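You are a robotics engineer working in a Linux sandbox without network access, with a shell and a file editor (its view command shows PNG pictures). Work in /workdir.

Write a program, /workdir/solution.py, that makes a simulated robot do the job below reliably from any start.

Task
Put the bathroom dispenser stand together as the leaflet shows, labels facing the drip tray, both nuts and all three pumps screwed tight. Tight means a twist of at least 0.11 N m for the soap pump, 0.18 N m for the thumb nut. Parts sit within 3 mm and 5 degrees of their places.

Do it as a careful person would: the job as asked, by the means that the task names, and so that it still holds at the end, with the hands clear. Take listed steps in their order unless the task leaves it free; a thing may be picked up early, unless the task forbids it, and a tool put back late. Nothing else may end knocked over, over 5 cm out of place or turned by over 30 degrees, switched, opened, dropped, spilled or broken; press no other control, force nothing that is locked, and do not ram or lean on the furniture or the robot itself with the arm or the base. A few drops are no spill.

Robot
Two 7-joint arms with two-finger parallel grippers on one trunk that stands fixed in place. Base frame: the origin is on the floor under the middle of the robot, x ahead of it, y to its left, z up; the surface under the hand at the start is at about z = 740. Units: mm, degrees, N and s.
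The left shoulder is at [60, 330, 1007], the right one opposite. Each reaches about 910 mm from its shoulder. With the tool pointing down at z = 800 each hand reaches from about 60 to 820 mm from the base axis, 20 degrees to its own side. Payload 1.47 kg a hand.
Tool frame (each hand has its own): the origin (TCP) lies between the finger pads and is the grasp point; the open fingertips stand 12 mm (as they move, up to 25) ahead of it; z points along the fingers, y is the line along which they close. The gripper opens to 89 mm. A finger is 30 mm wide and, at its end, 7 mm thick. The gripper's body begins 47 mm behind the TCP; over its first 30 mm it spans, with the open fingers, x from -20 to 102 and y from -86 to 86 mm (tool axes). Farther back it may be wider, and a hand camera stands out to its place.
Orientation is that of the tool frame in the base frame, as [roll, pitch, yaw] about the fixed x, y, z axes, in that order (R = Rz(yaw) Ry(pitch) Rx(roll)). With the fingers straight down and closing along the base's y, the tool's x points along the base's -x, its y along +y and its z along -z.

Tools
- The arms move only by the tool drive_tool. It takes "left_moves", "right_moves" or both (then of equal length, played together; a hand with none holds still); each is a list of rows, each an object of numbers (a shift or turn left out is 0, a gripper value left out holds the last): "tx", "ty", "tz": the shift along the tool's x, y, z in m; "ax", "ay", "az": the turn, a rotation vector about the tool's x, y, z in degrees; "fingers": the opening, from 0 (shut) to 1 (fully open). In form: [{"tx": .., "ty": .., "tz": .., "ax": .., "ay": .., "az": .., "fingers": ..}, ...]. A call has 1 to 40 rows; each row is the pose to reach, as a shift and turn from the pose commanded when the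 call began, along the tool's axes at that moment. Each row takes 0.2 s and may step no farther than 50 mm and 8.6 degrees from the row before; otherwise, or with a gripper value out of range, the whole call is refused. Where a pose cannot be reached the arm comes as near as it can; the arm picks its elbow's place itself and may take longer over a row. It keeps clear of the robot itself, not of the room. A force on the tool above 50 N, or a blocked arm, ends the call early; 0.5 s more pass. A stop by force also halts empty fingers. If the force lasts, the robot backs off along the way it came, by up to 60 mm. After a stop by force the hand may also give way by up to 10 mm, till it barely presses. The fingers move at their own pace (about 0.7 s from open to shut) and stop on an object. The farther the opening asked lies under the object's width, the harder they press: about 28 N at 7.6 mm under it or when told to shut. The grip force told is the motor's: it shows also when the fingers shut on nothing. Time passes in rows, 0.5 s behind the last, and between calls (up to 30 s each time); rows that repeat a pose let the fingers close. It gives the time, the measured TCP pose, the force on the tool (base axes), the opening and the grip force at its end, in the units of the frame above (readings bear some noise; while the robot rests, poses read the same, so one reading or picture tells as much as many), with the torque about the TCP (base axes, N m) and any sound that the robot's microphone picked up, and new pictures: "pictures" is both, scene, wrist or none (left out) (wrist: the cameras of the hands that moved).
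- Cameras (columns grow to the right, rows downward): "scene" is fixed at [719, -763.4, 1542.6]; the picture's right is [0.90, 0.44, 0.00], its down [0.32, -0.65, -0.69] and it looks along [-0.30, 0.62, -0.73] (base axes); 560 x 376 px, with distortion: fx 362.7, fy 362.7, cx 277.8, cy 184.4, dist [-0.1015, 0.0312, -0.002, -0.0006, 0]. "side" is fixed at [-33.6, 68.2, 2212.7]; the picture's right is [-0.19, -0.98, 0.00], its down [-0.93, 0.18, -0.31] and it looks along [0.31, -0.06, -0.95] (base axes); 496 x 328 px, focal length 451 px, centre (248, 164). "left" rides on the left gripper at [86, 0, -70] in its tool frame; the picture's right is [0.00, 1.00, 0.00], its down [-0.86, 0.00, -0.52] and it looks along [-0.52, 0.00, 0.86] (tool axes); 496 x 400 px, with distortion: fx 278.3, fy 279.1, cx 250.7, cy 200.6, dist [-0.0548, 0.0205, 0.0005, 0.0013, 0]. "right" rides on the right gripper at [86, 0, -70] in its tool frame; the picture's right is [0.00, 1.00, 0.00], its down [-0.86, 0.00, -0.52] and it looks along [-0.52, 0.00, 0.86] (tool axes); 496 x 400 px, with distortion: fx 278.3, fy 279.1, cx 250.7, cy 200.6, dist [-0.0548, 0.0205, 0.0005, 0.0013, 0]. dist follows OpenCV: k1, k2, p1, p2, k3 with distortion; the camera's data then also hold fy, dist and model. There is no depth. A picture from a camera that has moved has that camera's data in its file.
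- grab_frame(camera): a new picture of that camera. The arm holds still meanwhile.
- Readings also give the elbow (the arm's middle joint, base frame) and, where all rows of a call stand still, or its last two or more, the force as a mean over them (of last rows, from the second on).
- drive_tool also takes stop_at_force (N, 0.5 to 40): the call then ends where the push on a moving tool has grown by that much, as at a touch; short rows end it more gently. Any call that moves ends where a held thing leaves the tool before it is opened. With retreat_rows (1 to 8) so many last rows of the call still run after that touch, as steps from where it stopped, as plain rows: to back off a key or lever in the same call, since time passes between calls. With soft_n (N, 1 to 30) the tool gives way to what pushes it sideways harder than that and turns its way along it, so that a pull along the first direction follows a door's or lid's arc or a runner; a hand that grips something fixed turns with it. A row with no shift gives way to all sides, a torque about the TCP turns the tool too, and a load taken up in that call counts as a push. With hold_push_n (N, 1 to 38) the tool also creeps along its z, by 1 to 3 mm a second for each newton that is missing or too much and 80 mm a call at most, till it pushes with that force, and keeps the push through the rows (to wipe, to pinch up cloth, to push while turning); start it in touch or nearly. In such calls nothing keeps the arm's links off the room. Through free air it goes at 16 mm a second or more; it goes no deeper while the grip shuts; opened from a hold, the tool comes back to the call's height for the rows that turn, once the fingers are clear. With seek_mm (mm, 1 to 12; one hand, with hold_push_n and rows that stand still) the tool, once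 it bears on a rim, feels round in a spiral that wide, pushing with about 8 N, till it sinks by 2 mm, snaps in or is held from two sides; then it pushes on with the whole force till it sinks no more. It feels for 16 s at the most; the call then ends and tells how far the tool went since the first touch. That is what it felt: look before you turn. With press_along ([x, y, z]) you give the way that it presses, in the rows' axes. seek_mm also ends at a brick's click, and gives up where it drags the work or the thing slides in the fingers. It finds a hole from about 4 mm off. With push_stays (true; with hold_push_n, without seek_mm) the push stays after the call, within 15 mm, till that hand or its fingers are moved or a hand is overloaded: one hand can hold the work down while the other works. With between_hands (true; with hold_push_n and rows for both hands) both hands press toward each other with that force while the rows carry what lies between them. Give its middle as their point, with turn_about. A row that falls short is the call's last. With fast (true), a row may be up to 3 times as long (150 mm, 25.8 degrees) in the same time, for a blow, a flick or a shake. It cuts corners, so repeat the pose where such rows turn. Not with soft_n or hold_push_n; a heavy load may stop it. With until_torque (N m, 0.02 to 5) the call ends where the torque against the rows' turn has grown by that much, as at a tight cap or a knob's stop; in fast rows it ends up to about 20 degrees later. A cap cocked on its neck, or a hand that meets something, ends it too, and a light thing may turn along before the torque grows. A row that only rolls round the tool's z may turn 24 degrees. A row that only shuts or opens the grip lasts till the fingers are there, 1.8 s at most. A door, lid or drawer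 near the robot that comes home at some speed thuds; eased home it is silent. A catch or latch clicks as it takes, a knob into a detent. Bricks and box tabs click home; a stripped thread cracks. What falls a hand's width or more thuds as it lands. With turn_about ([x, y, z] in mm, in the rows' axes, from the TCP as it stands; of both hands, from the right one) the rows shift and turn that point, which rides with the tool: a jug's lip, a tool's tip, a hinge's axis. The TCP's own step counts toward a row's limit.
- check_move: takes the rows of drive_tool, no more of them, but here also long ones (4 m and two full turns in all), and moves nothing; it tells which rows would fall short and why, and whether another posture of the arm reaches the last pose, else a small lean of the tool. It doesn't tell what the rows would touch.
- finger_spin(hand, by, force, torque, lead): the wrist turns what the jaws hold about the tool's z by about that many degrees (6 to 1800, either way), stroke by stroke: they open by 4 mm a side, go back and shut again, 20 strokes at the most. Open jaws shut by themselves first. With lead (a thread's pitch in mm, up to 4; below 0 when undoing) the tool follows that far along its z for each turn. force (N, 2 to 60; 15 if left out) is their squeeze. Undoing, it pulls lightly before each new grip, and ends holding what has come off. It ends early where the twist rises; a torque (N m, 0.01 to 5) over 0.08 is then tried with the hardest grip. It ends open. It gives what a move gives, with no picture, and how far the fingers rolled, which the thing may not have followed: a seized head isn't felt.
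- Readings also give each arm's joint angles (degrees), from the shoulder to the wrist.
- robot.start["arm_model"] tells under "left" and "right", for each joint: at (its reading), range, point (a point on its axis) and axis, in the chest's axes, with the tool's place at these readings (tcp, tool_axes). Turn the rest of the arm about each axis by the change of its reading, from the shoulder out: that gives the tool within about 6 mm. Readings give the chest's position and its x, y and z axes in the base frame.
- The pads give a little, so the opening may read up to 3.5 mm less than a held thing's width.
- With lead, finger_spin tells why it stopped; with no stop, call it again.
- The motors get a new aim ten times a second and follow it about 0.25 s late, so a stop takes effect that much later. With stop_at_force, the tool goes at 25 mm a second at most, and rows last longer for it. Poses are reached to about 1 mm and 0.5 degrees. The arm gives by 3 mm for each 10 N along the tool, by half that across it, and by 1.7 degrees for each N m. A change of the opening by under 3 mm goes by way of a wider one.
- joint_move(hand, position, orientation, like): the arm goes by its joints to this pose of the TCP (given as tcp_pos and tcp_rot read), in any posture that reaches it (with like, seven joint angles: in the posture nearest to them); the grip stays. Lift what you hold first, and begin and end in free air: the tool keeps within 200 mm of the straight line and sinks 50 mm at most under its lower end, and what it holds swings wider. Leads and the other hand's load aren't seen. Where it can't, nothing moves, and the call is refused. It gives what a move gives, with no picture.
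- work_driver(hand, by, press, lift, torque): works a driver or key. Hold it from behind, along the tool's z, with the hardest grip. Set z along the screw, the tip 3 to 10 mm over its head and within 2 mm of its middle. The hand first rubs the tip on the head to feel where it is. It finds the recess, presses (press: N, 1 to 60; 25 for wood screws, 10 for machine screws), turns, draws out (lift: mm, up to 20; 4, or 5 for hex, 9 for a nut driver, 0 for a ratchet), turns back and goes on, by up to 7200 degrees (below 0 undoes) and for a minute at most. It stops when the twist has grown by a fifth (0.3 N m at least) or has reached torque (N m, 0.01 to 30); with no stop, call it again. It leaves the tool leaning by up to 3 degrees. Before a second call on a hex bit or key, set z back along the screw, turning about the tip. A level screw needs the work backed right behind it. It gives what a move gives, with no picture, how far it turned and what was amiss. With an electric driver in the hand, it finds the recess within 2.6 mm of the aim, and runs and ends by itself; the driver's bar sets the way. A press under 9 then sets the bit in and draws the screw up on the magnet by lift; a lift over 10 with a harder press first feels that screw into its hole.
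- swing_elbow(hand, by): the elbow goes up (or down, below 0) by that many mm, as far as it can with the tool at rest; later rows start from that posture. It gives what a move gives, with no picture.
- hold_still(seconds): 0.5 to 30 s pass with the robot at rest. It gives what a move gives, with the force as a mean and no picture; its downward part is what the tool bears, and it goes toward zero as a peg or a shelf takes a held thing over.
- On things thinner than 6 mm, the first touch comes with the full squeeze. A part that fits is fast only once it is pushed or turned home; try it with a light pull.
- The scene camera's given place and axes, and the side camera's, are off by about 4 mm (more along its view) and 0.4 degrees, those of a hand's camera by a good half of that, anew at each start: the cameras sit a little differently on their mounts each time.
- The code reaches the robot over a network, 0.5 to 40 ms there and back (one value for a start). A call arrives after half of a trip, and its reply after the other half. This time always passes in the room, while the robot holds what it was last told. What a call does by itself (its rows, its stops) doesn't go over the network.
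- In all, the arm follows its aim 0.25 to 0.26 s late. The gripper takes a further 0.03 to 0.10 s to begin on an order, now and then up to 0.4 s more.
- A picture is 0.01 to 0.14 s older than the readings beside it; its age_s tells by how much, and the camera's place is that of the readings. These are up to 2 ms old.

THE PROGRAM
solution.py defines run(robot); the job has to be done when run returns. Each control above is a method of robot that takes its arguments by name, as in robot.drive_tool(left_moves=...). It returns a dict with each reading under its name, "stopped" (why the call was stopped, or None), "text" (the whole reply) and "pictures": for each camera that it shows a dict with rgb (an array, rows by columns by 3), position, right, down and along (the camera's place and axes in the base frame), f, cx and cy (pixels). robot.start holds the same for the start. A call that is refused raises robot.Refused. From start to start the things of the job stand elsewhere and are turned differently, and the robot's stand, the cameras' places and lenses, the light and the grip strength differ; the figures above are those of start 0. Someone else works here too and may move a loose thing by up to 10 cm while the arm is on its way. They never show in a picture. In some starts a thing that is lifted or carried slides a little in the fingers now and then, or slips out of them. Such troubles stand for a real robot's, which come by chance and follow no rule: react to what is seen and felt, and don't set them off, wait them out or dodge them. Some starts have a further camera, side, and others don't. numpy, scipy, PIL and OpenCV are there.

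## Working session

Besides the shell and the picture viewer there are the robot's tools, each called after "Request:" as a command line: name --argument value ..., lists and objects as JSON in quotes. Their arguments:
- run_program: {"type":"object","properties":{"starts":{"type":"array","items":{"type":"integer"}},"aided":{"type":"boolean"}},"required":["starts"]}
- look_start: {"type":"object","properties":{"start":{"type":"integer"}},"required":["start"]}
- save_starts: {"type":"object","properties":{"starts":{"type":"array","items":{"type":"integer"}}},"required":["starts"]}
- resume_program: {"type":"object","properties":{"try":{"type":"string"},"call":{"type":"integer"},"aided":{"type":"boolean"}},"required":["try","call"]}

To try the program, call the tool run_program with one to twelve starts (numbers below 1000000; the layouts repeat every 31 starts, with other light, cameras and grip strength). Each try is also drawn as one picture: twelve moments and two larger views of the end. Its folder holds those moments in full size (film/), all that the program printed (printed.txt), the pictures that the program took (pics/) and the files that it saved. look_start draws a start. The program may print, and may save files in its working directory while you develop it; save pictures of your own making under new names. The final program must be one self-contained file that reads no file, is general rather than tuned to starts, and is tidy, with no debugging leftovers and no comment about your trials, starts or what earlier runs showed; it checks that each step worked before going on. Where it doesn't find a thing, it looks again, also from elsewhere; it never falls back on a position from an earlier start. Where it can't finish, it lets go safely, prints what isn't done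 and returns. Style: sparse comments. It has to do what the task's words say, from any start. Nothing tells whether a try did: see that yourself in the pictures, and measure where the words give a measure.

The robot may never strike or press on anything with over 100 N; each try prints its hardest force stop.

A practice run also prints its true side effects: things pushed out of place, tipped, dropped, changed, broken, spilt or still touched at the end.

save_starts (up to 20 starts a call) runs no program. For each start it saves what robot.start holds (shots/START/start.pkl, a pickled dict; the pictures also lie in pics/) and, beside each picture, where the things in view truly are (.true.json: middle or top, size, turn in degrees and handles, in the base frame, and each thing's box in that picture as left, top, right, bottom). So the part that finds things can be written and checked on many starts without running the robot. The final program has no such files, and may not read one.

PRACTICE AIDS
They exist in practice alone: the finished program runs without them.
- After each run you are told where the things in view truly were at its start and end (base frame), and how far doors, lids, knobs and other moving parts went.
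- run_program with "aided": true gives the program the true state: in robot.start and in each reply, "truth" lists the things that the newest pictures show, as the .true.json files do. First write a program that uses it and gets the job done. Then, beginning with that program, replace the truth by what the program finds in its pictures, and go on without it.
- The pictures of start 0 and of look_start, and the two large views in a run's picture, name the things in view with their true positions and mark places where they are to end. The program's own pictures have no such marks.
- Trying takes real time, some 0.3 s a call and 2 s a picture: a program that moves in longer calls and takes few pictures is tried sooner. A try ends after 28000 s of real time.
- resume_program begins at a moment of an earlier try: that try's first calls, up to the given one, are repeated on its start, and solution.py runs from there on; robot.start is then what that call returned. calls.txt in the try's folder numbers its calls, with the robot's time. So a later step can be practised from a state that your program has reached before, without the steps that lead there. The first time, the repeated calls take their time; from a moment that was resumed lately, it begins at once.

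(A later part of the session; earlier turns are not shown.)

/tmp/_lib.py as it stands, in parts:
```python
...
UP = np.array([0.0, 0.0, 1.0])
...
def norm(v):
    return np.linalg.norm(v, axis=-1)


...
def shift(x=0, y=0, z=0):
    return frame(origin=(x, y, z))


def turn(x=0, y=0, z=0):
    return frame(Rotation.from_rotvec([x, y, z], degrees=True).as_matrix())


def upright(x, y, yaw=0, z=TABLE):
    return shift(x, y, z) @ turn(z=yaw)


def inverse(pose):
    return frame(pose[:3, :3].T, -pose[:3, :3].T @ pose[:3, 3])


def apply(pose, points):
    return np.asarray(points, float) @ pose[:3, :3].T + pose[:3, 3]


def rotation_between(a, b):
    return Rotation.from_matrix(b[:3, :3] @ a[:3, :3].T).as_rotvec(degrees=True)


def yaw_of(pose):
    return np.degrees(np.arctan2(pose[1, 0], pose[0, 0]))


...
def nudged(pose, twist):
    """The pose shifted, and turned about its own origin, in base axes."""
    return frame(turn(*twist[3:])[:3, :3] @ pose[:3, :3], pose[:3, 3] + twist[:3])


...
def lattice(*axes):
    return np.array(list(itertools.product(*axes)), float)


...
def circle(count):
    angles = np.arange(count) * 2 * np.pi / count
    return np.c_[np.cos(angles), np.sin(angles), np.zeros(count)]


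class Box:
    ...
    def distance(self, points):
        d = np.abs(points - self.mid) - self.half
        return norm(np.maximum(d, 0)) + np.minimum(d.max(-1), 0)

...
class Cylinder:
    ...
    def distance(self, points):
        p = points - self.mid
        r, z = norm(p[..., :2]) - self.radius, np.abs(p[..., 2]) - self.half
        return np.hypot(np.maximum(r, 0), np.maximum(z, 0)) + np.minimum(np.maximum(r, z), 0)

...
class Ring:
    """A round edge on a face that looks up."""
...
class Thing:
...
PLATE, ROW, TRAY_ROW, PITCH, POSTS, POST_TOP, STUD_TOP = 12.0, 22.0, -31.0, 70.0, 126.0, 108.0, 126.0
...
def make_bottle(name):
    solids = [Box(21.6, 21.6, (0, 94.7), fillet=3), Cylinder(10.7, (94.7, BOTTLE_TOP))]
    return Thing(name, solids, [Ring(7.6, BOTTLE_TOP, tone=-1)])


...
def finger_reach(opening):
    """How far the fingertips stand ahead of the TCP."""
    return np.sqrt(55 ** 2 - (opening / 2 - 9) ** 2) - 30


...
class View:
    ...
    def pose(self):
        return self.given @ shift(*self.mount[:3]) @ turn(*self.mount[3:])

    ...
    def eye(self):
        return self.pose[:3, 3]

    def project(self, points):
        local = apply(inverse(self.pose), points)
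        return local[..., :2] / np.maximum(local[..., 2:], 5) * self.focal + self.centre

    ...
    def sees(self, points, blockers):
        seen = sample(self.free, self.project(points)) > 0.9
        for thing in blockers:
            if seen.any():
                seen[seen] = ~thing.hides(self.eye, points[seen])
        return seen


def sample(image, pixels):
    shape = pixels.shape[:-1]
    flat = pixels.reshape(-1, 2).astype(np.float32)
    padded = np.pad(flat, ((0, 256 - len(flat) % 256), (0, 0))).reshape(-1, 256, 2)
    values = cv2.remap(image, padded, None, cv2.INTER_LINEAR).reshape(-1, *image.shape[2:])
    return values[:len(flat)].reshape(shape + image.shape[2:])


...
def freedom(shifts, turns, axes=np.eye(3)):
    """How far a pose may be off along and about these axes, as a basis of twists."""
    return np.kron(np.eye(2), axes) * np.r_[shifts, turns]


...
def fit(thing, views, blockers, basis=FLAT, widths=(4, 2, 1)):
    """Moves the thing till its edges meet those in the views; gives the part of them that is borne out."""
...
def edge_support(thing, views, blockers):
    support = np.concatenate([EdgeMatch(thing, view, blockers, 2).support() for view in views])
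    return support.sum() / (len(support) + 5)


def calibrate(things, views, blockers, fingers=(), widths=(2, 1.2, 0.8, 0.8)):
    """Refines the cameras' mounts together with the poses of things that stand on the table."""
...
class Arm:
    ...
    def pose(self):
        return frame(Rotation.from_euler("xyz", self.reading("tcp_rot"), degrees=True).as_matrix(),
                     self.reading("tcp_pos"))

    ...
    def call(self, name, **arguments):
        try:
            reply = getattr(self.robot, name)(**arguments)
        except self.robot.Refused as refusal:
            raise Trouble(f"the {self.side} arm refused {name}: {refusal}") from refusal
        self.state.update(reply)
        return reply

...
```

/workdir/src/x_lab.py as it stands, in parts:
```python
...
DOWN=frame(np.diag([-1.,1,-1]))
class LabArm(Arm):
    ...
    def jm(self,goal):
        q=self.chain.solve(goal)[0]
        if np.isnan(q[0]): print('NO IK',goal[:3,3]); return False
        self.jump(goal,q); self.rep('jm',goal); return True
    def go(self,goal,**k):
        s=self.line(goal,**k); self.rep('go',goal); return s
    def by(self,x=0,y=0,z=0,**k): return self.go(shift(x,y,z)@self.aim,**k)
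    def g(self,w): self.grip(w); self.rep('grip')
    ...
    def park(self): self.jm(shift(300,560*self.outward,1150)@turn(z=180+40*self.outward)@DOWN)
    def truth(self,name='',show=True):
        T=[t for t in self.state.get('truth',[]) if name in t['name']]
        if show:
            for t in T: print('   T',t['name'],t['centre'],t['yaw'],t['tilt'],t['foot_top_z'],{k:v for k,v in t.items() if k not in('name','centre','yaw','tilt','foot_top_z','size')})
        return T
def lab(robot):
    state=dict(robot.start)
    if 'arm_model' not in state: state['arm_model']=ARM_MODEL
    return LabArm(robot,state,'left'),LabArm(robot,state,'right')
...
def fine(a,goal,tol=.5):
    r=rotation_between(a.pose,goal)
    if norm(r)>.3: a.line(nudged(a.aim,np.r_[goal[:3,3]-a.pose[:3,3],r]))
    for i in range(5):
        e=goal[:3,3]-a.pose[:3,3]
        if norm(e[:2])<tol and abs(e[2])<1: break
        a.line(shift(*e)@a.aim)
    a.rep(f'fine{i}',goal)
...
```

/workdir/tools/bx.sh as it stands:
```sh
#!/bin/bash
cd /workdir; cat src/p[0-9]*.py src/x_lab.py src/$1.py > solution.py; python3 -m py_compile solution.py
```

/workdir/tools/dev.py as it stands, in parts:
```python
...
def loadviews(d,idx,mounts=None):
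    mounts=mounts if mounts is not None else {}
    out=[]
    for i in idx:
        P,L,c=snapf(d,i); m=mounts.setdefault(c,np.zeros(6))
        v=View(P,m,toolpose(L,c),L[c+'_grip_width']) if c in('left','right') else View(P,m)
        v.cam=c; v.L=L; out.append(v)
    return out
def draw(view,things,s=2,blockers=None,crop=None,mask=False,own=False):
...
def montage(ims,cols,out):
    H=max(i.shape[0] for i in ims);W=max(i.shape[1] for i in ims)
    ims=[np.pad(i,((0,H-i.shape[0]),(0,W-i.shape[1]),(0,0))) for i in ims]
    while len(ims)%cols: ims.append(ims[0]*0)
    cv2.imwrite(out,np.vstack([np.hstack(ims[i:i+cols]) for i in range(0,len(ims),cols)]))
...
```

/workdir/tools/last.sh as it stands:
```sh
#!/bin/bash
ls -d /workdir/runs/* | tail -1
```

Request:
run_program --starts '[30]' --aided true

```text
start 30: the program ran to its end; ended at 34 s after 32 calls; force stops 1, the hardest at 50 N; side effects: none; picture: runs/019_start30/film.png
truly, at the start (base frame, mm): dispenser stand middle [774.0, 69.0, 803.0], turned -8.0 degrees; shampoo bottle middle [524.0, 164.0, 798.0], turned -168.0 degrees; conditioner bottle middle [736.0, 193.0, 798.0], turned 141.0 degrees; body wash bottle middle [504.0, 278.0, 798.0], turned 33.0 degrees; lock bar middle [686.0, 409.0, 757.0], turned -112.0 degrees; drip tray middle [527.0, 15.0, 748.0], turned -44.0 degrees; soap pump middle [531.0, -330.0, 758.0], turned -133.0 degrees; soap pump middle [658.0, -235.0, 752.0], turned -118.0 degrees; soap pump middle [487.0, -209.0, 758.0], turned -100.0 degrees; thumb nut middle [590.0, -294.0, 749.0], turned 140.0 degrees; thumb nut middle [667.0, -380.0, 749.0], turned 151.0 degrees
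truly, at the end (base frame, mm): dispenser stand middle [729.0, 35.0, 803.0], turned -2.0 degrees; shampoo bottle middle [524.0, 164.0, 798.0], turned -168.0 degrees; conditioner bottle middle [737.0, 195.0, 798.0], turned 142.0 degrees; body wash bottle middle [504.0, 278.0, 798.0], turned 33.0 degrees; lock bar middle [686.0, 409.0, 757.0], turned -112.0 degrees; drip tray middle [527.0, 15.0, 748.0], turned -44.0 degrees; soap pump middle [531.0, -330.0, 758.0], turned -133.0 degrees; soap pump middle [658.0, -235.0, 752.0], turned -118.0 degrees; soap pump middle [487.0, -209.0, 758.0], turned -100.0 degrees; thumb nut middle [590.0, -294.0, 749.0], turned 140.0 degrees; thumb nut middle [667.0, -380.0, 749.0], turned 151.0 degrees; pump holder middle [785.0, -153.0, 779.0], turned -88.0 degrees; bar rest middle [686.0, 409.0, 747.0], turned -112.0 degrees
 the hardest at 50 N
stand [773.0, 69.0, 803.0] -8.0 0 G [-96.   22.6  44.3] -0.1
20.3 l go [680.2 106.2 783.7] err [ 1.1  4.7 -0.5] [ 1.  -0.2  1.6] q[20 50  1 73 -2 58  4] F[-1.4  3.3  3.5] T[0.67, 0.24, 0.62] w56.4 g7.5  stops so far: 1, the hardest at 50 N
stand [773.0, 69.0, 803.0] -8.0 0 G [-97.1  23.9  43.7] -8.8
22.1 l go [681.4 107.8 784.1] err [ 2.3  6.3 -0.1] [ 0.8 -0.1  2. ] q[18 51  3 72 -3 59 -5] F[-1.6  4.7  3.1] T[-0.8, 0.29, 0.05] w59.4 g13.7  stops so far: 1, the hardest at 50 N
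stand [772.0, 68.0, 803.0] -9.0 0 G [-95.7  25.1  44.1] -17.4
23.7 l go [681.  108.6 784.6] err [1.9 7.1 0.4] [2.1 0.8 2.9] q[ 18  52   4  70  -5  61 -13] F[3.  5.3 1.9] T[0.79, 0.18, 1.06] w60.6 g19.1  stops so far: 1, the hardest at 50 N
stand [769.0, 63.0, 803.0] -12.0 0 G [-95.6  26.3  44.6] -23.5
25.3 l go [681.   96.9 783.1] err [ 1.9 15.4 -1.1] [1.2 0.6 2.5] q[ 18  52   4  69  -5  61 -13] F[-5.2 17.7  4.8] T[0.39, -0.05, 0.98] w62.1 g27.4  stops so far: 1, the hardest at 50 N
stand [768.0, 53.0, 803.0] -10.0 0 G [-93.3  28.1  43.1] -25.9
26.7 l go [679.8  76.7 781.8] err [ 0.7 15.2 -2.4] [1.  0.7 2.7] q[ 20  54   4  66  -5  62 -11] F[-1.4 19.3  8.6] T[0.81, -0.22, 0.96] w62.4 g28.2  stops so far: 1, the hardest at 50 N
stand [767.0, 35.0, 803.0] -9.0 0 G [-92.6  27.5  41.8] -26.7
28.4 l go [676.7  64.6 781.4] err [-2.4  3.1 -2.8] [-0.9  0.2  0.3] q[20 53  4 68 -3 60 -4] F[-6.6  7.3  0.1] T[-1.03, -0.63, -0.14] w61.2 g17.3  stops so far: 1, the hardest at 50 N
stand [766.0, 28.0, 803.0] -6.0 0 G [-92.6  27.1  41.4] -22.1
30.1 l go [676.4  60.4 783.7] err [-2.7 -1.1 -0.5] [-2.6 -0.9 -0.9] q[21 52  3 70  0 57  4] F[-12.4   7.4   4.6] T[-1.53, -0.42, -0.53] w59.1 g16.2  stops so far: 1, the hardest at 50 N
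stand [767.0, 25.0, 805.0] -6.0 2 G [-93.8  25.7  43.7] -13.3
31.3 l go [675.3  57.4 786.7] err [-3.8 -4.1  2.5] [-3.5 -1.5 -1.6] q[22 51  2 72  2 55 12] F[-17.8   6.2  12.1] T[-2.25, -0.13, -1.08] w57.4 g11.0  stops so far: 1, the hardest at 50 N
stand [767.0, 21.0, 807.0] -6.0 5 G [-95.   26.6  46.7] -4.0
32.2 l grip [676.8  64.7 783.6]  q[22 51  2 73  2 55 12] F[-17.6  12.5   8.2] T[-1.69, -0.96, -0.71] w69.1 g3.0  stops so far: 1, the hardest at 50 N
stand [767.0, 24.0, 805.0] -6.0 2 G [-94.   31.   43.6] -3.4
34.1 l go [674.8  64.2 856.2] err [ -4.3   2.7 -38. ] [0.8 1.8 0.3] q[23 50  0 61  0 72 15] F[-0.2  0.8  1.2] T[-0.01, 0.0, 0.01] w68.0 g0.1 stopped in row 4 (left hand): the arm was blocked (hand on something o stops so far: 2, the hardest at 50 N
```

```bash
cd /workdir; cat $(tools/last.sh)/printed.txt | cut -c1-200
```

```text
17.2 l grip [709.1 101.5 784.2]  q[19 58  0 59  1 64 10] F[-0.2 -0.1  3.1] T[0.23, 0.28, -0.49] w54.6 g28.2 stopped in row 1 (left hand): the force on the tool passed its limit a stops so far: 1, the 
stand [774.0, 69.0, 803.0] -8.0 0 G [-68.8  23.2  44.2] -0.4
18.5 l go [681.1 104.7 784.3] err [2.  3.2 0.1] [ 0.1 -1.   0.3] q[20 50 -1 74  1 56 12] F[3.3 4.1 1.3] T[0.22, -0.08, -0.08] w54.6 g2.0  stops so far: 1, the hardest at 50 N
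stand [773.0, 69.0, 803.0] -8.0 0 G [-96.   22.6  44.3] -0.1
20.3 l go [680.2 106.2 783.7] err [ 1.1  4.7 -0.5] [ 1.  -0.2  1.6] q[20 50  1 73 -2 58  4] F[-1.4  3.3  3.5] T[0.67, 0.24, 0.62] w56.4 g7.5  stops so far: 1, the hardest at 50 N
stand [773.0, 69.0, 803.0] -8.0 0 G [-97.1  23.9  43.7] -8.8
22.1 l go [681.4 107.8 784.1] err [ 2.3  6.3 -0.1] [ 0.8 -0.1  2. ] q[18 51  3 72 -3 59 -5] F[-1.6  4.7  3.1] T[-0.8, 0.29, 0.05] w59.4 g13.7  stops so far: 1, the hardest at 50 N
stand [772.0, 68.0, 803.0] -9.0 0 G [-95.7  25.1  44.1] -17.4
23.7 l go [681.  108.6 784.6] err [1.9 7.1 0.4] [2.1 0.8 2.9] q[ 18  52   4  70  -5  61 -13] F[3.  5.3 1.9] T[0.79, 0.18, 1.06] w60.6 g19.1  stops so far: 1, the hardest at 50 N
stand [769.0, 63.0, 803.0] -12.0 0 G [-95.6  26.3  44.6] -23.5
25.3 l go [681.   96.9 783.1] err [ 1.9 15.4 -1.1] [1.2 0.6 2.5] q[ 18  52   4  69  -5  61 -13] F[-5.2 17.7  4.8] T[0.39, -0.05, 0.98] w62.1 g27.4  stops so far: 1, the hardest at 50 N
stand [768.0, 53.0, 803.0] -10.0 0 G [-93.3  28.1  43.1] -25.9
26.7 l go [679.8  76.7 781.8] err [ 0.7 15.2 -2.4] [1.  0.7 2.7] q[ 20  54   4  66  -5  62 -11] F[-1.4 19.3  8.6] T[0.81, -0.22, 0.96] w62.4 g28.2  stops so far: 1, the hardest at 50 N
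stand [767.0, 35.0, 803.0] -9.0 0 G [-92.6  27.5  41.8] -26.7
28.4 l go [676.7  64.6 781.4] err [-2.4  3.1 -2.8] [-0.9  0.2  0.3] q[20 53  4 68 -3 60 -4] F[-6.6  7.3  0.1] T[-1.03, -0.63, -0.14] w61.2 g17.3  stops so far: 1, the hardest at 50 N
stand [766.0, 28.0, 803.0] -6.0 0 G [-92.6  27.1  41.4] -22.1
30.1 l go [676.4  60.4 783.7] err [-2.7 -1.1 -0.5] [-2.6 -0.9 -0.9] q[21 52  3 70  0 57  4] F[-12.4   7.4   4.6] T[-1.53, -0.42, -0.53] w59.1 g16.2  stops so far: 1, the hardest at 50 N
stand [767.0, 25.0, 805.0] -6.0 2 G [-93.8  25.7  43.7] -13.3
31.3 l go [675.3  57.4 786.7] err [-3.8 -4.1  2.5] [-3.5 -1.5 -1.6] q[22 51  2 72  2 55 12] F[-17.8   6.2  12.1] T[-2.25, -0.13, -1.08] w57.4 g11.0  stops so far: 1, the hardest at 50 N
stand [767.0, 21.0, 807.0] -6.0 5 G [-95.   26.6  46.7] -4.0
32.2 l grip [676.8  64.7 783.6]  q[22 51  2 73  2 55 12] F[-17.6  12.5   8.2] T[-1.69, -0.96, -0.71] w69.1 g3.0  stops so far: 1, the hardest at 50 N
stand [767.0, 24.0, 805.0] -6.0 2 G [-94.   31.   43.6] -3.4
34.1 l go [674.8  64.2 856.2] err [ -4.3   2.7 -38. ] [0.8 1.8 0.3] q[23 50  0 61  0 72 15] F[-0.2  0.8  1.2] T[-0.01, 0.0, 0.01] w68.0 g0.1 stopped in row 4 (left hand): the arm was blocked (hand on 
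```

```bash
cd /workdir; cat > src/e13.py <<'EOF'
def run(robot):
    L,R=lab(robot); R.quiet=True; R.park(); a=L
    def st():
        a.call('grab_frame',camera='scene'); t=a.truth('dispenser',False)[0]; return t,upright(*t['centre'][:2],t['yaw'])@shift(y=1)
    def tr():
        t,S=st(); G=inverse(S)@a.pose
        print('stand',t['centre'],t['yaw'],t['tilt'],'G',G[:3,3],round(yaw_of(G),1))
    S=st()[1]; far=S[0,3]>750
    T=S@shift(-70*far,ROW,16+finger_reach(53))@turn(z=0 if far else 180)@DOWN
    a.quiet=True; a.g(68); a.jm(shift(z=110)@T); a.go(shift(z=10)@T,stop_at_force=10); fine(a,T); a.quiet=False; a.g(0); tr()
    a.by(x=-30,step=8,opening=0); tr()
    sg=1 if far else 1
    for k in range(3):
        a.go(nudged(a.aim,np.r_[0,0,0,0,0,-10*sg]),step=2,opening=0); tr()
    for k in range(1): a.by(y=-30,step=8,opening=0); tr()
    for k in range(3):
        a.go(nudged(a.aim,np.r_[0,0,0,0,0,10*sg]),step=4,opening=0); tr()
    a.g(68); tr(); a.by(z=110)
EOF
tools/bx.sh e13
```

```text
(no output)
```

Request:
run_program --starts '[12,30]' --aided true

```text
start 12: the program ran to its end; ended at 29 s after 27 calls; force stops 0; side effects: none; picture: runs/020_start12/film.png
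truly, at the start (base frame, mm): dispenser stand middle [691.0, 92.0, 803.0], turned -31.0 degrees; shampoo bottle middle [795.0, 267.0, 798.0], turned 162.0 degrees; conditioner bottle middle [638.0, 443.0, 798.0], turned -82.0 degrees; body wash bottle middle [614.0, 299.0, 798.0], turned -136.0 degrees; lock bar middle [726.0, 429.0, 757.0], turned -92.0 degrees; drip tray middle [616.0, -201.0, 748.0], turned 71.0 degrees; soap pump middle [677.0, -321.0, 771.0], turned 65.0 degrees; soap pump middle [738.0, -348.0, 758.0], turned -155.0 degrees; soap pump middle [875.0, -208.0, 758.0], turned -23.0 degrees; thumb nut middle [463.0, 55.0, 749.0], turned -55.0 degrees; thumb nut middle [653.0, -69.0, 749.0], turned -7.0 degrees
truly, at the end (base frame, mm): dispenser stand middle [666.0, 71.0, 803.0], turned -36.0 degrees; shampoo bottle middle [795.0, 267.0, 798.0], turned 162.0 degrees; conditioner bottle middle [638.0, 443.0, 798.0], turned -82.0 degrees; body wash bottle middle [614.0, 299.0, 798.0], turned -136.0 degrees; lock bar middle [726.0, 429.0, 757.0], turned -92.0 degrees; drip tray middle [616.0, -201.0, 748.0], turned 71.0 degrees; soap pump middle [677.0, -321.0, 771.0], turned 65.0 degrees; soap pump middle [738.0, -348.0, 758.0], turned -155.0 degrees; soap pump middle [875.0, -208.0, 758.0], turned -23.0 degrees; thumb nut middle [463.0, 55.0, 749.0], turned -55.0 degrees; thumb nut middle [653.0, -69.0, 749.0], turned -7.0 degrees; pump holder middle [777.0, -188.0, 779.0], turned -75.0 degrees; bar rest middle [726.0, 429.0, 747.0], turned -92.0 degrees; leaflet middle [972.0, 374.0, 873.0], turned -88.0 degrees
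14.6 l grip [702.6 110.7 779.3]  q[ 19  54   0  66   0  59 -12] F[-1.2  0.6  3.4] T[0.34, 0.17, 0.05] w54.7 g26.8 
stand [691.0, 92.0, 803.0] -31.0 0 G [ 0.3 21.  39.3] -0.1
15.9 l go [680.6 114.7 780.1] err [7.5 3.4 1.6] [-0.3 -1.2  1. ] q[ 19  48   0  78   0  53 -11] F[17.   0.5  0. ] T[-0.05, 0.05, 0.26] w54.7 g26.9 
stand [674.0, 94.0, 803.0] -30.0 0 G [-4.6 20.2 40.1] -0.0
17.6 l go [676.8 116.8 779.4] err [3.7 5.5 0.9] [-0.  -0.6  2.9] q[ 18  48   1  79  -2  53 -18] F[ 7.5  2.5 -0.8] T[-0.03, -0.07, 1.43] w59.2 g26.8 
stand [673.0, 94.0, 803.0] -30.0 0 G [-8.1 20.6 39.4] -8.1
19.4 l go [674.  120.2 778.6] err [0.9 8.9 0.1] [0.5 0.  3.1] q[ 17  48   3  79  -3  54 -27] F[-6.2  8.9  4.2] T[0.08, 0.26, 1.32] w63.2 g26.8 
stand [673.0, 94.0, 803.0] -30.0 0 G [-12.2  22.2  38.6] -17.9
21.1 l go [675.3 120.  777.1] err [ 2.2  8.7 -1.4] [0.6 0.2 4.1] q[ 16  48   5  78  -5  54 -35] F[ 4.   4.9 -0.9] T[0.04, -0.61, 1.61] w66.8 g26.9 
stand [673.0, 92.0, 803.0] -32.0 0 G [-12.9  24.   37.1] -24.9
22.5 l go [676.4 100.  777. ] err [ 3.3 18.7 -1.5] [1.2 0.5 2.3] q[ 17  50   5  74  -6  57 -35] F[ 1.7 16.9  0.3] T[0.23, -0.24, 1.15] w66.2 g27.1 
stand [670.0, 75.0, 803.0] -38.0 0 G [-10.3  22.6  37. ] -20.7
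23.6 l go [678.4  94.5 778.1] err [ 5.3 13.2 -0.4] [0.6 0.  1.7] q[ 19  51   4  74  -4  56 -26] F[ 5.1 10.5 -0.2] T[0.14, -0.1, 0.77] w61.2 g27.4 
stand [670.0, 74.0, 803.0] -38.0 0 G [-6.  20.3 38.1] -11.3
25.3 l go [680.8  92.4 779.3] err [ 7.7 11.1  0.8] [ 0.5 -0.5  1.5] q[ 20  51   2  73  -2  56 -17] F[12.1  9.   0.6] T[-0.07, 0.29, 0.39] w55.1 g24.7 
stand [670.0, 74.0, 803.0] -38.0 0 G [-2.8 20.1 39.3] -1.5
26.4 l go [678.6  89.7 779.2] err [5.5 8.4 0.7] [ 0.5 -0.5 -1.7] q[ 21  50   0  74  -1  56 -10] F[9.2 7.3 1.3] T[-0.07, -0.05, -1.01] w56.4 g27.0 
stand [667.0, 71.0, 803.0] -37.0 0 G [-2.  20.9 39.2] 4.3
27.8 l grip [678.2  89.7 779.1]  q[ 21  50   1  74  -1  56 -10] F[ 0.2 -0.5  0.1] T[0.04, -0.01, 0.01] w67.8 g0.0 
stand [666.0, 71.0, 803.0] -36.0 0 G [-1.1 21.3 39.1] 3.6
29.1 l go [673.2  82.1 887.7] err [ 0.1  0.8 -0.8] [ 0.2 -0.   0.1] q[22 43  1 68 -1 69 -8] F[ 0.8  0.5 -0.3] T[0.03, -0.01, 0.0] w67.8 g0.1

start 30: the program ran to its end; ended at 29 s after 27 calls; force stops 0; side effects: none; picture: runs/020_start30/film.png
truly, at the start (base frame, mm): dispenser stand middle [774.0, 69.0, 803.0], turned -8.0 degrees; shampoo bottle middle [524.0, 164.0, 798.0], turned -168.0 degrees; conditioner bottle middle [736.0, 193.0, 798.0], turned 141.0 degrees; body wash bottle middle [504.0, 278.0, 798.0], turned 33.0 degrees; lock bar middle [686.0, 409.0, 757.0], turned -112.0 degrees; drip tray middle [527.0, 15.0, 748.0], turned -44.0 degrees; soap pump middle [531.0, -330.0, 758.0], turned -133.0 degrees; soap pump middle [658.0, -235.0, 752.0], turned -118.0 degrees; soap pump middle [487.0, -209.0, 758.0], turned -100.0 degrees; thumb nut middle [590.0, -294.0, 749.0], turned 140.0 degrees; thumb nut middle [667.0, -380.0, 749.0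], turned 151.0 degrees
truly, at the end (base frame, mm): dispenser stand middle [762.0, 46.0, 803.0], turned -7.0 degrees; shampoo bottle middle [524.0, 164.0, 798.0], turned -168.0 degrees; conditioner bottle middle [739.0, 198.0, 798.0], turned 141.0 degrees; body wash bottle middle [504.0, 278.0, 798.0], turned 33.0 degrees; lock bar middle [686.0, 409.0, 757.0], turned -112.0 degrees; drip tray middle [527.0, 15.0, 748.0], turned -44.0 degrees; soap pump middle [531.0, -330.0, 758.0], turned -133.0 degrees; soap pump middle [658.0, -235.0, 752.0], turned -118.0 degrees; soap pump middle [487.0, -209.0, 758.0], turned -100.0 degrees; thumb nut middle [590.0, -294.0, 749.0], turned 140.0 degrees; thumb nut middle [667.0, -380.0, 749.0], turned 151.0 degrees; pump holder middle [785.0, -148.0, 779.0], turned -87.0 degrees; bar rest middle [686.0, 409.0, 747.0], turned -112.0 degrees
13.8 l grip [708.1 101.5 779.3]  q[  18   57    2   62   -2   61 -168] F[-1.3  0.8  1.4] T[-0.21, -0.15, -0.37] w54.8 g27.8 
stand [774.0, 69.0, 803.0] -8.0 0 G [-69.8  22.   39.3] 179.6
15.2 l go [684.9 103.1 779.7] err [8.1 3.3 1.7] [-0.2 -1.4  0.8] q[  19   50    2   75   -2   54 -166] F[14.2 -1.1 -0.5] T[0.09, -0.43, 0.38] w54.8 g29.0 
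stand [758.0, 72.0, 803.0] -7.0 0 G [-76.3  21.   39.7] 179.8
16.9 l go [680.9 103.8 779. ] err [4.1 4.  1. ] [ 0.1 -0.4  2.4] q[  17   50    4   75   -4   55 -173] F[4.3 1.9 1. ] T[0.02, 0.05, 0.98] w58.9 g28.2 
stand [758.0, 72.0, 803.0] -7.0 0 G [-80.4  21.2  39. ] 171.4
18.5 l go [676.6 106.  778.1] err [-0.2  6.2  0.1] [ 0.6 -0.1  2.6] q[   4   52   24   75  -23   58 -173] F[-6.7  7.5  4.3] T[0.12, -0.1, 1.32] w62.8 g27.7 
stand [758.0, 72.0, 803.0] -7.0 0 G [-84.9  22.8  38.1] 161.6
20.2 l go [675.5 108.1 777.6] err [-1.3  8.3 -0.4] [1.3 0.9 3.9] q[  -9   61   48   72  -46   67 -172] F[-8.8 10.3  5.5] T[0.5, 0.54, 1.76] w65.6 g27.4 
stand [758.0, 70.0, 803.0] -8.0 0 G [-87.   25.2  37.6] 153.9
21.6 l go [680.   86.4 776.9] err [ 3.2 16.6 -1.1] [0.9 1.2 3.4] q[  -5   64   48   67  -45   69 -173] F[-5.4 17.4  5.5] T[0.4, -0.23, 1.5] w66.5 g27.7 
stand [762.0, 49.0, 803.0] -7.0 0 G [-85.9  26.1  36.9] 152.4
22.8 l go [678.6  81.2 777.7] err [ 1.8 11.4 -0.3] [0.5 0.2 1.1] q[  -5   62   46   69  -45   67 -164] F[-3.8 14.9  4.3] T[0.07, 0.19, 0.25] w63.2 g27.9 
stand [762.0, 46.0, 803.0] -7.0 0 G [-87.1  23.8  37.7] 160.1
24.0 l go [680.   78.4 778.5] err [3.2 8.6 0.5] [0.5 0.  1. ] q[  -4   62   45   68  -43   67 -155] F[-3.4 11.3  5.5] T[0.26, 0.02, 0.45] w59.3 g28.8 
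stand [762.0, 46.0, 803.0] -7.0 0 G [-85.3  21.2  38.5] 170.0
25.7 l go [680.6  77.4 779.2] err [3.8 7.6 1.2] [ 0.3 -0.2  1. ] q[  -3   61   44   68  -42   66 -146] F[1.8 8.  5.2] T[0.43, -0.04, 0.45] w54.2 g26.4 
stand [762.0, 46.0, 803.0] -7.0 0 G [-84.6  20.2  39.2] 180.0
27.0 l grip [680.5  77.4 779. ]  q[  -3   61   43   68  -42   66 -146] F[-0.9  0.3 -0.3] T[-0.01, 0.01, -0.04] w67.8 g0.1 
stand [762.0, 46.0, 803.0] -7.0 0 G [-84.7  20.2  39. ] 180.0
28.6 l go [678.1  69.3 886.6] err [ 1.3 -0.5 -1.4] [-0.2 -0.2 -0. ] q[  -2   54   46   62  -37   77 -149] F[ 0.7 -0.2  0. ] T[-0.01, 0.03, -0.01] w67.8 g0.1
```

```bash
cd /workdir; cat >> tools/dev.py <<'EOF'
def truths(d):
    out={}
    for f in sorted(glob.glob(d+'/snap_*.pkl')):
        for t in pickle.load(open(f,'rb'))[1].get('truth',[]): out[(t['name'],tuple(np.round(np.array(t['centre'])/15)))]=t
    L=[]
    for t in out.values():
        if not any(u['name']==t['name'] and norm(np.subtract(u['centre'],t['centre']))<6 for u in L): L.append(t)
    return L
def tpose(t): return upright(*t['centre'][:2],t['yaw'],t['foot_top_z'][0])@shift(y=1 if 'stand' in t['name'] else 0)
EOF
cat > /tmp/v2.py <<'EOF'
exec(open('/workdir/tools/dev.py').read())
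def holder(p): return Thing('holder',[Box(115,35,(0,p[0]),fillet=p[5]),Box(115,p[1],(p[2],78),fillet=p[5])]+[Box((s*p[3],s*115)[::s],p[4],(p[0],p[2]),fillet=p[5]) for s in(-1,1)],[Ring(p[6],78,x,tone=-1) for x in(-75,0,75)])
def rest(p): return Thing('rest',[Box(p[0],p[1],(0,p[2]))]+[Box((x-p[3],x+p[3]),30,(0,14)) for x in(-96+p[3],96-p[3])])
D=[]
for s in (2,8,10,20,25):
    d=f'runs/018_start{s}'; V=loadviews(d,[1,2,9,10,11,12]); t=[t for t in truths(d) if 'holder' in t['name']][0]
    D.append((V,tpose(t)))
def sc(p,mk,D):
    tot=0
    for V,P in D:
        h=mk(p); h.pose=P; tot+=edge_support(h,V,[])
    return tot/len(D)
p=np.array([8,22,68,107,22,0,3.])
for it in range(2):
    for i,(V,P) in enumerate(D):
        h=holder(p); h.pose=P; calibrate([h],V,[],V); D[i]=(V,h.pose)
    for k,ds in enumerate([np.arange(-3,5)]*5+[np.arange(0,3),np.arange(-1,2)*.5]):
        r=[sc(p+np.eye(7)[k]*d,holder,D[:3]) for d in ds]; p[k]+=ds[np.argmax(r)]; print(k,p,max(r))
ims=[]
for V,P in D[:2]:
    h=holder(p); h.pose=P; ims+=[draw(v,[h],1.3) for v in V[2:5]]
d='runs/018_start18'; 
for s in (18,12,22):
    d=f'runs/018_start{s}'; V=loadviews(d,[8]); print([t for t in truths(d) if 'leaf' in t['name']])
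    ims+=[draw(V[0],[],1.15)]
montage(ims,3,'view/a.png')
EOF
python3 /tmp/v2.py | tail -11
```

```text
6 [ 10.  22.  65. 104.  21.   0.   3.] 0.5625472277908269
0 [ 11.  22.  65. 104.  21.   0.   3.] 0.5704828178106154
1 [ 11.  22.  65. 104.  21.   0.   3.] 0.5704828178106154
2 [ 11.  22.  62. 104.  21.   0.   3.] 0.5809643599336791
3 [ 11.  22.  62. 102.  21.   0.   3.] 0.5934727923433556
4 [ 11.  22.  62. 102.  21.   0.   3.] 0.5934727923433556
5 [ 11.  22.  62. 102.  21.   0.   3.] 0.5934727923433556
6 [ 11.  22.  62. 102.  21.   0.   3.] 0.5934727923433556
[{'name': 'leaflet', 'centre': [859.0, 366.0, 873.0], 'size': [420.0, 193.0, 265.0], 'yaw': -91.0, 'tilt': 0, 'foot_top_z': [740.0, 1005.0]}]
[{'name': 'leaflet', 'centre': [972.0, 374.0, 873.0], 'size': [420.0, 193.0, 265.0], 'yaw': -88.0, 'tilt': 0, 'foot_top_z': [740.0, 1005.0]}]
[{'name': 'leaflet', 'centre': [939.0, 218.0, 873.0], 'size': [420.0, 193.0, 265.0], 'yaw': -97.0, 'tilt': 0, 'foot_top_z': [740.0, 1005.0]}]
```

View /workdir/view/a.png

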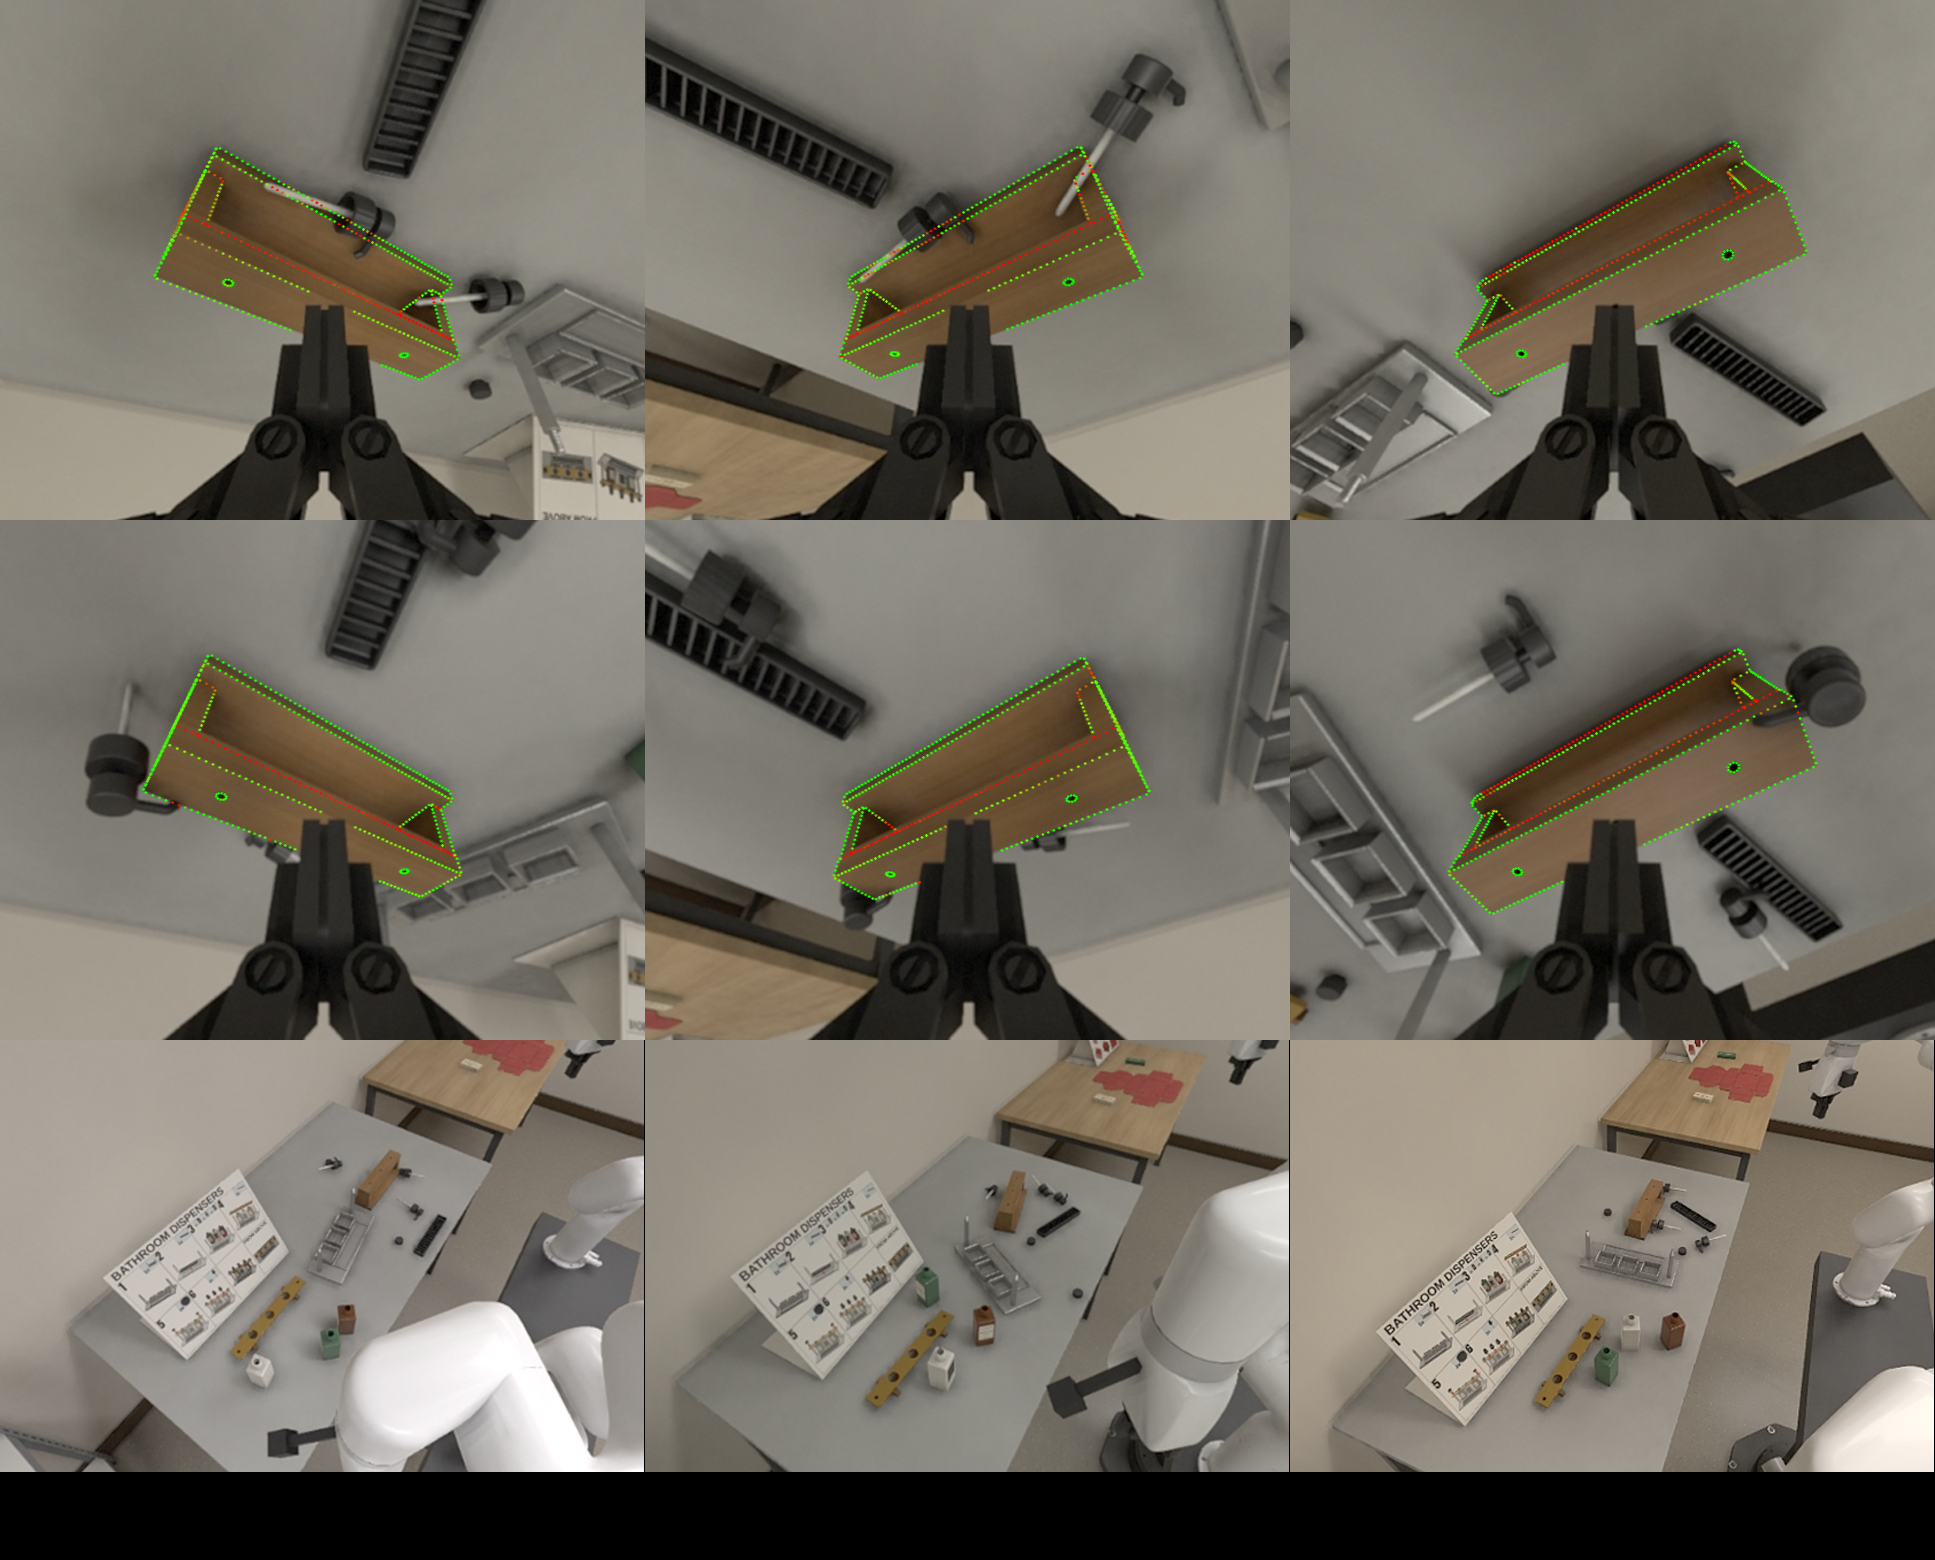

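```bash
cd /workdir; cat > /tmp/v3.py <<'EOF'
exec(open('/workdir/tools/dev.py').read())
holder=lambda: Thing('holder',[Box(115,35,(0,12)),Box(115,22,(62,78))]+[Box((s*103,s*115)[::s],22,(12,62)) for s in(-1,1)])
leaf=lambda: Thing('leaf',[Box(210,(0,297),(-4,0))])
mk={'dispenser stand':make_stand,'shampoo bottle':lambda:make_bottle('g'),'conditioner bottle':lambda:make_bottle('w'),'body wash bottle':lambda:make_bottle('b'),'lock bar':make_bar,'drip tray':make_tray,'thumb nut':make_nut,'pump holder':holder,'leaflet':leaf}
S={}
for d in sorted(glob.glob('runs/018_*')):
    V=loadviews(d,range(8)); T=[]
    for t in truths(d):
        if t['name'] in mk:
            h=mk[t['name']](); h.name=t['name']; h.pose=tpose(t)
            if h.name=='leaflet': h.pose=h.pose@shift(0,-94,5)@turn(x=60)
            T.append(h)
    for v in V:
        g=np.c_[lattice(np.arange(460,950,10),np.arange(-500,500,10)),np.full(4900,740)]
        g=g[v.sees(g,[])]; c=sample(v.smooth,v.project(g)); ref=np.median(c,0)
        def add(n,p):
            if len(p): c=np.log((sample(v.smooth,v.project(p))+2)/ref); S.setdefault(n,[]).append(np.c_[c.mean(1),c[:,0]-c[:,1],c[:,1]-c[:,2]])
        add('table',g[v.sees(g,T)])
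        for h in T:
            b=h.bounds; p=b.mid+lattice(*[np.arange(-x,x,4 if x<150 else 8)+1 for x in b.half]); p=apply(h.pose,p); p=p[h.distance(p)<-.9 if h.name in('leaflet','lock bar') else h.distance(p)<-4]
            add(h.name,p[v.sees(p,[o for o in T if o is not h])])
            if h.name=='conditioner bottle':
                p=apply(h.pose,circle(12)*16+[0,0,94]); add('white top',p[v.sees(p+UP*2,T)])
        if d[-2:] in('t1','t4','18','22','30'):
            p=np.c_[lattice(np.arange(280,340,10),np.arange(-500,500,10)),np.full(600,740)]; add('floor',p[v.sees(p,T)])
    if d[-1] in '248':
        h=[h for h in T if h.name=='leaflet']
        if h:
            h=h[0]; P=h.pose; VV=loadviews(d,[5,6,8]); s=fit(h,VV,[],freedom((20,20,8),(5,5,5),P[:3,:3]),(8,4,2,1)); D=inverse(P)@h.pose; print(s,D[:3,3],rotation_between(np.eye(4),D))
for n,a in S.items():
    a=np.vstack(a); print(n.ljust(20),*[np.percentile(a[:,k],[2,15,50,85,98]) for k in range(3)])
EOF
python3 /tmp/v3.py
```

```text
0.7678251320936826 [1.91 2.52 2.78] [-0.91  0.68  0.15]
0.7744397337296375 [ 0.01 -1.84  2.16] [ 0.82  0.41 -0.03]
0.6388106872211746 [ 7.53 -2.42 -2.4 ] [-3.84  1.33 -1.39]
0.6720925684534506 [-1.31 -2.07 -2.99] [ 2.34  1.72 -1.41]
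0.6170012363876197 [-5.75  4.59  6.06] [ 4.78  2.28 -1.72]
0.6517535644511983 [-1.48 -4.76 -0.52] [ 1.81 -0.57  0.63]
table                [-0.83 -0.13  0.04  0.12  0.2 ] [-0.02 -0.01 -0.    0.01  0.05] [-0.03 -0.01 -0.    0.01  0.07]
dispenser stand      [-0.95 -0.58 -0.2   0.19  0.58] [-0.04 -0.02 -0.01  0.01  0.03] [-0.07 -0.05 -0.02  0.01  0.03]
conditioner bottle   [-1.5  -0.39  0.1   0.31  0.49] [-0.01  0.    0.02  0.03  0.07] [0.   0.02 0.04 0.06 0.13]
drip tray            [-3.09 -2.3  -1.47 -1.02 -0.62] [-0.06 -0.02  0.    0.05  0.15] [-0.1  -0.06 -0.03  0.02  0.12]
thumb nut            [-1.59 -1.18 -0.92 -0.63 -0.47] [-0.03 -0.02  0.    0.02  0.05] [-0.06 -0.05 -0.03  0.    0.04]
pump holder          [-1.31 -0.71 -0.49 -0.37 -0.28] [0.24 0.28 0.31 0.34 0.42] [0.25 0.33 0.43 0.5  0.66]
floor                [-2.21 -0.94 -0.14  0.    0.09] [-0.02  0.01  0.03  0.05  0.08] [-0.04  0.    0.04  0.07  0.11]
leaflet              [-0.85 -0.24  0.29  0.42  0.51] [-0.03 -0.    0.01  0.02  0.17] [-0.02 -0.    0.01  0.03  0.22]
shampoo bottle       [-2.02 -1.01 -0.75 -0.45  0.02] [-0.43 -0.35 -0.29 -0.19  0.03] [0.07 0.15 0.24 0.29 0.38]
body wash bottle     [-2.68 -1.19 -0.93 -0.54  0.1 ] [0.03 0.26 0.43 0.53 0.68] [0.05 0.14 0.33 0.51 0.79]
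lock bar             [-1.81 -0.74 -0.48 -0.09  0.21] [0.06 0.21 0.25 0.28 0.45] [0.09 0.5  0.72 0.85 1.04]
white top            [-0.22  0.02  0.27  0.39  0.57] [-0.01  0.    0.01  0.02  0.03] [-0.01  0.01  0.03  0.04  0.06]
```

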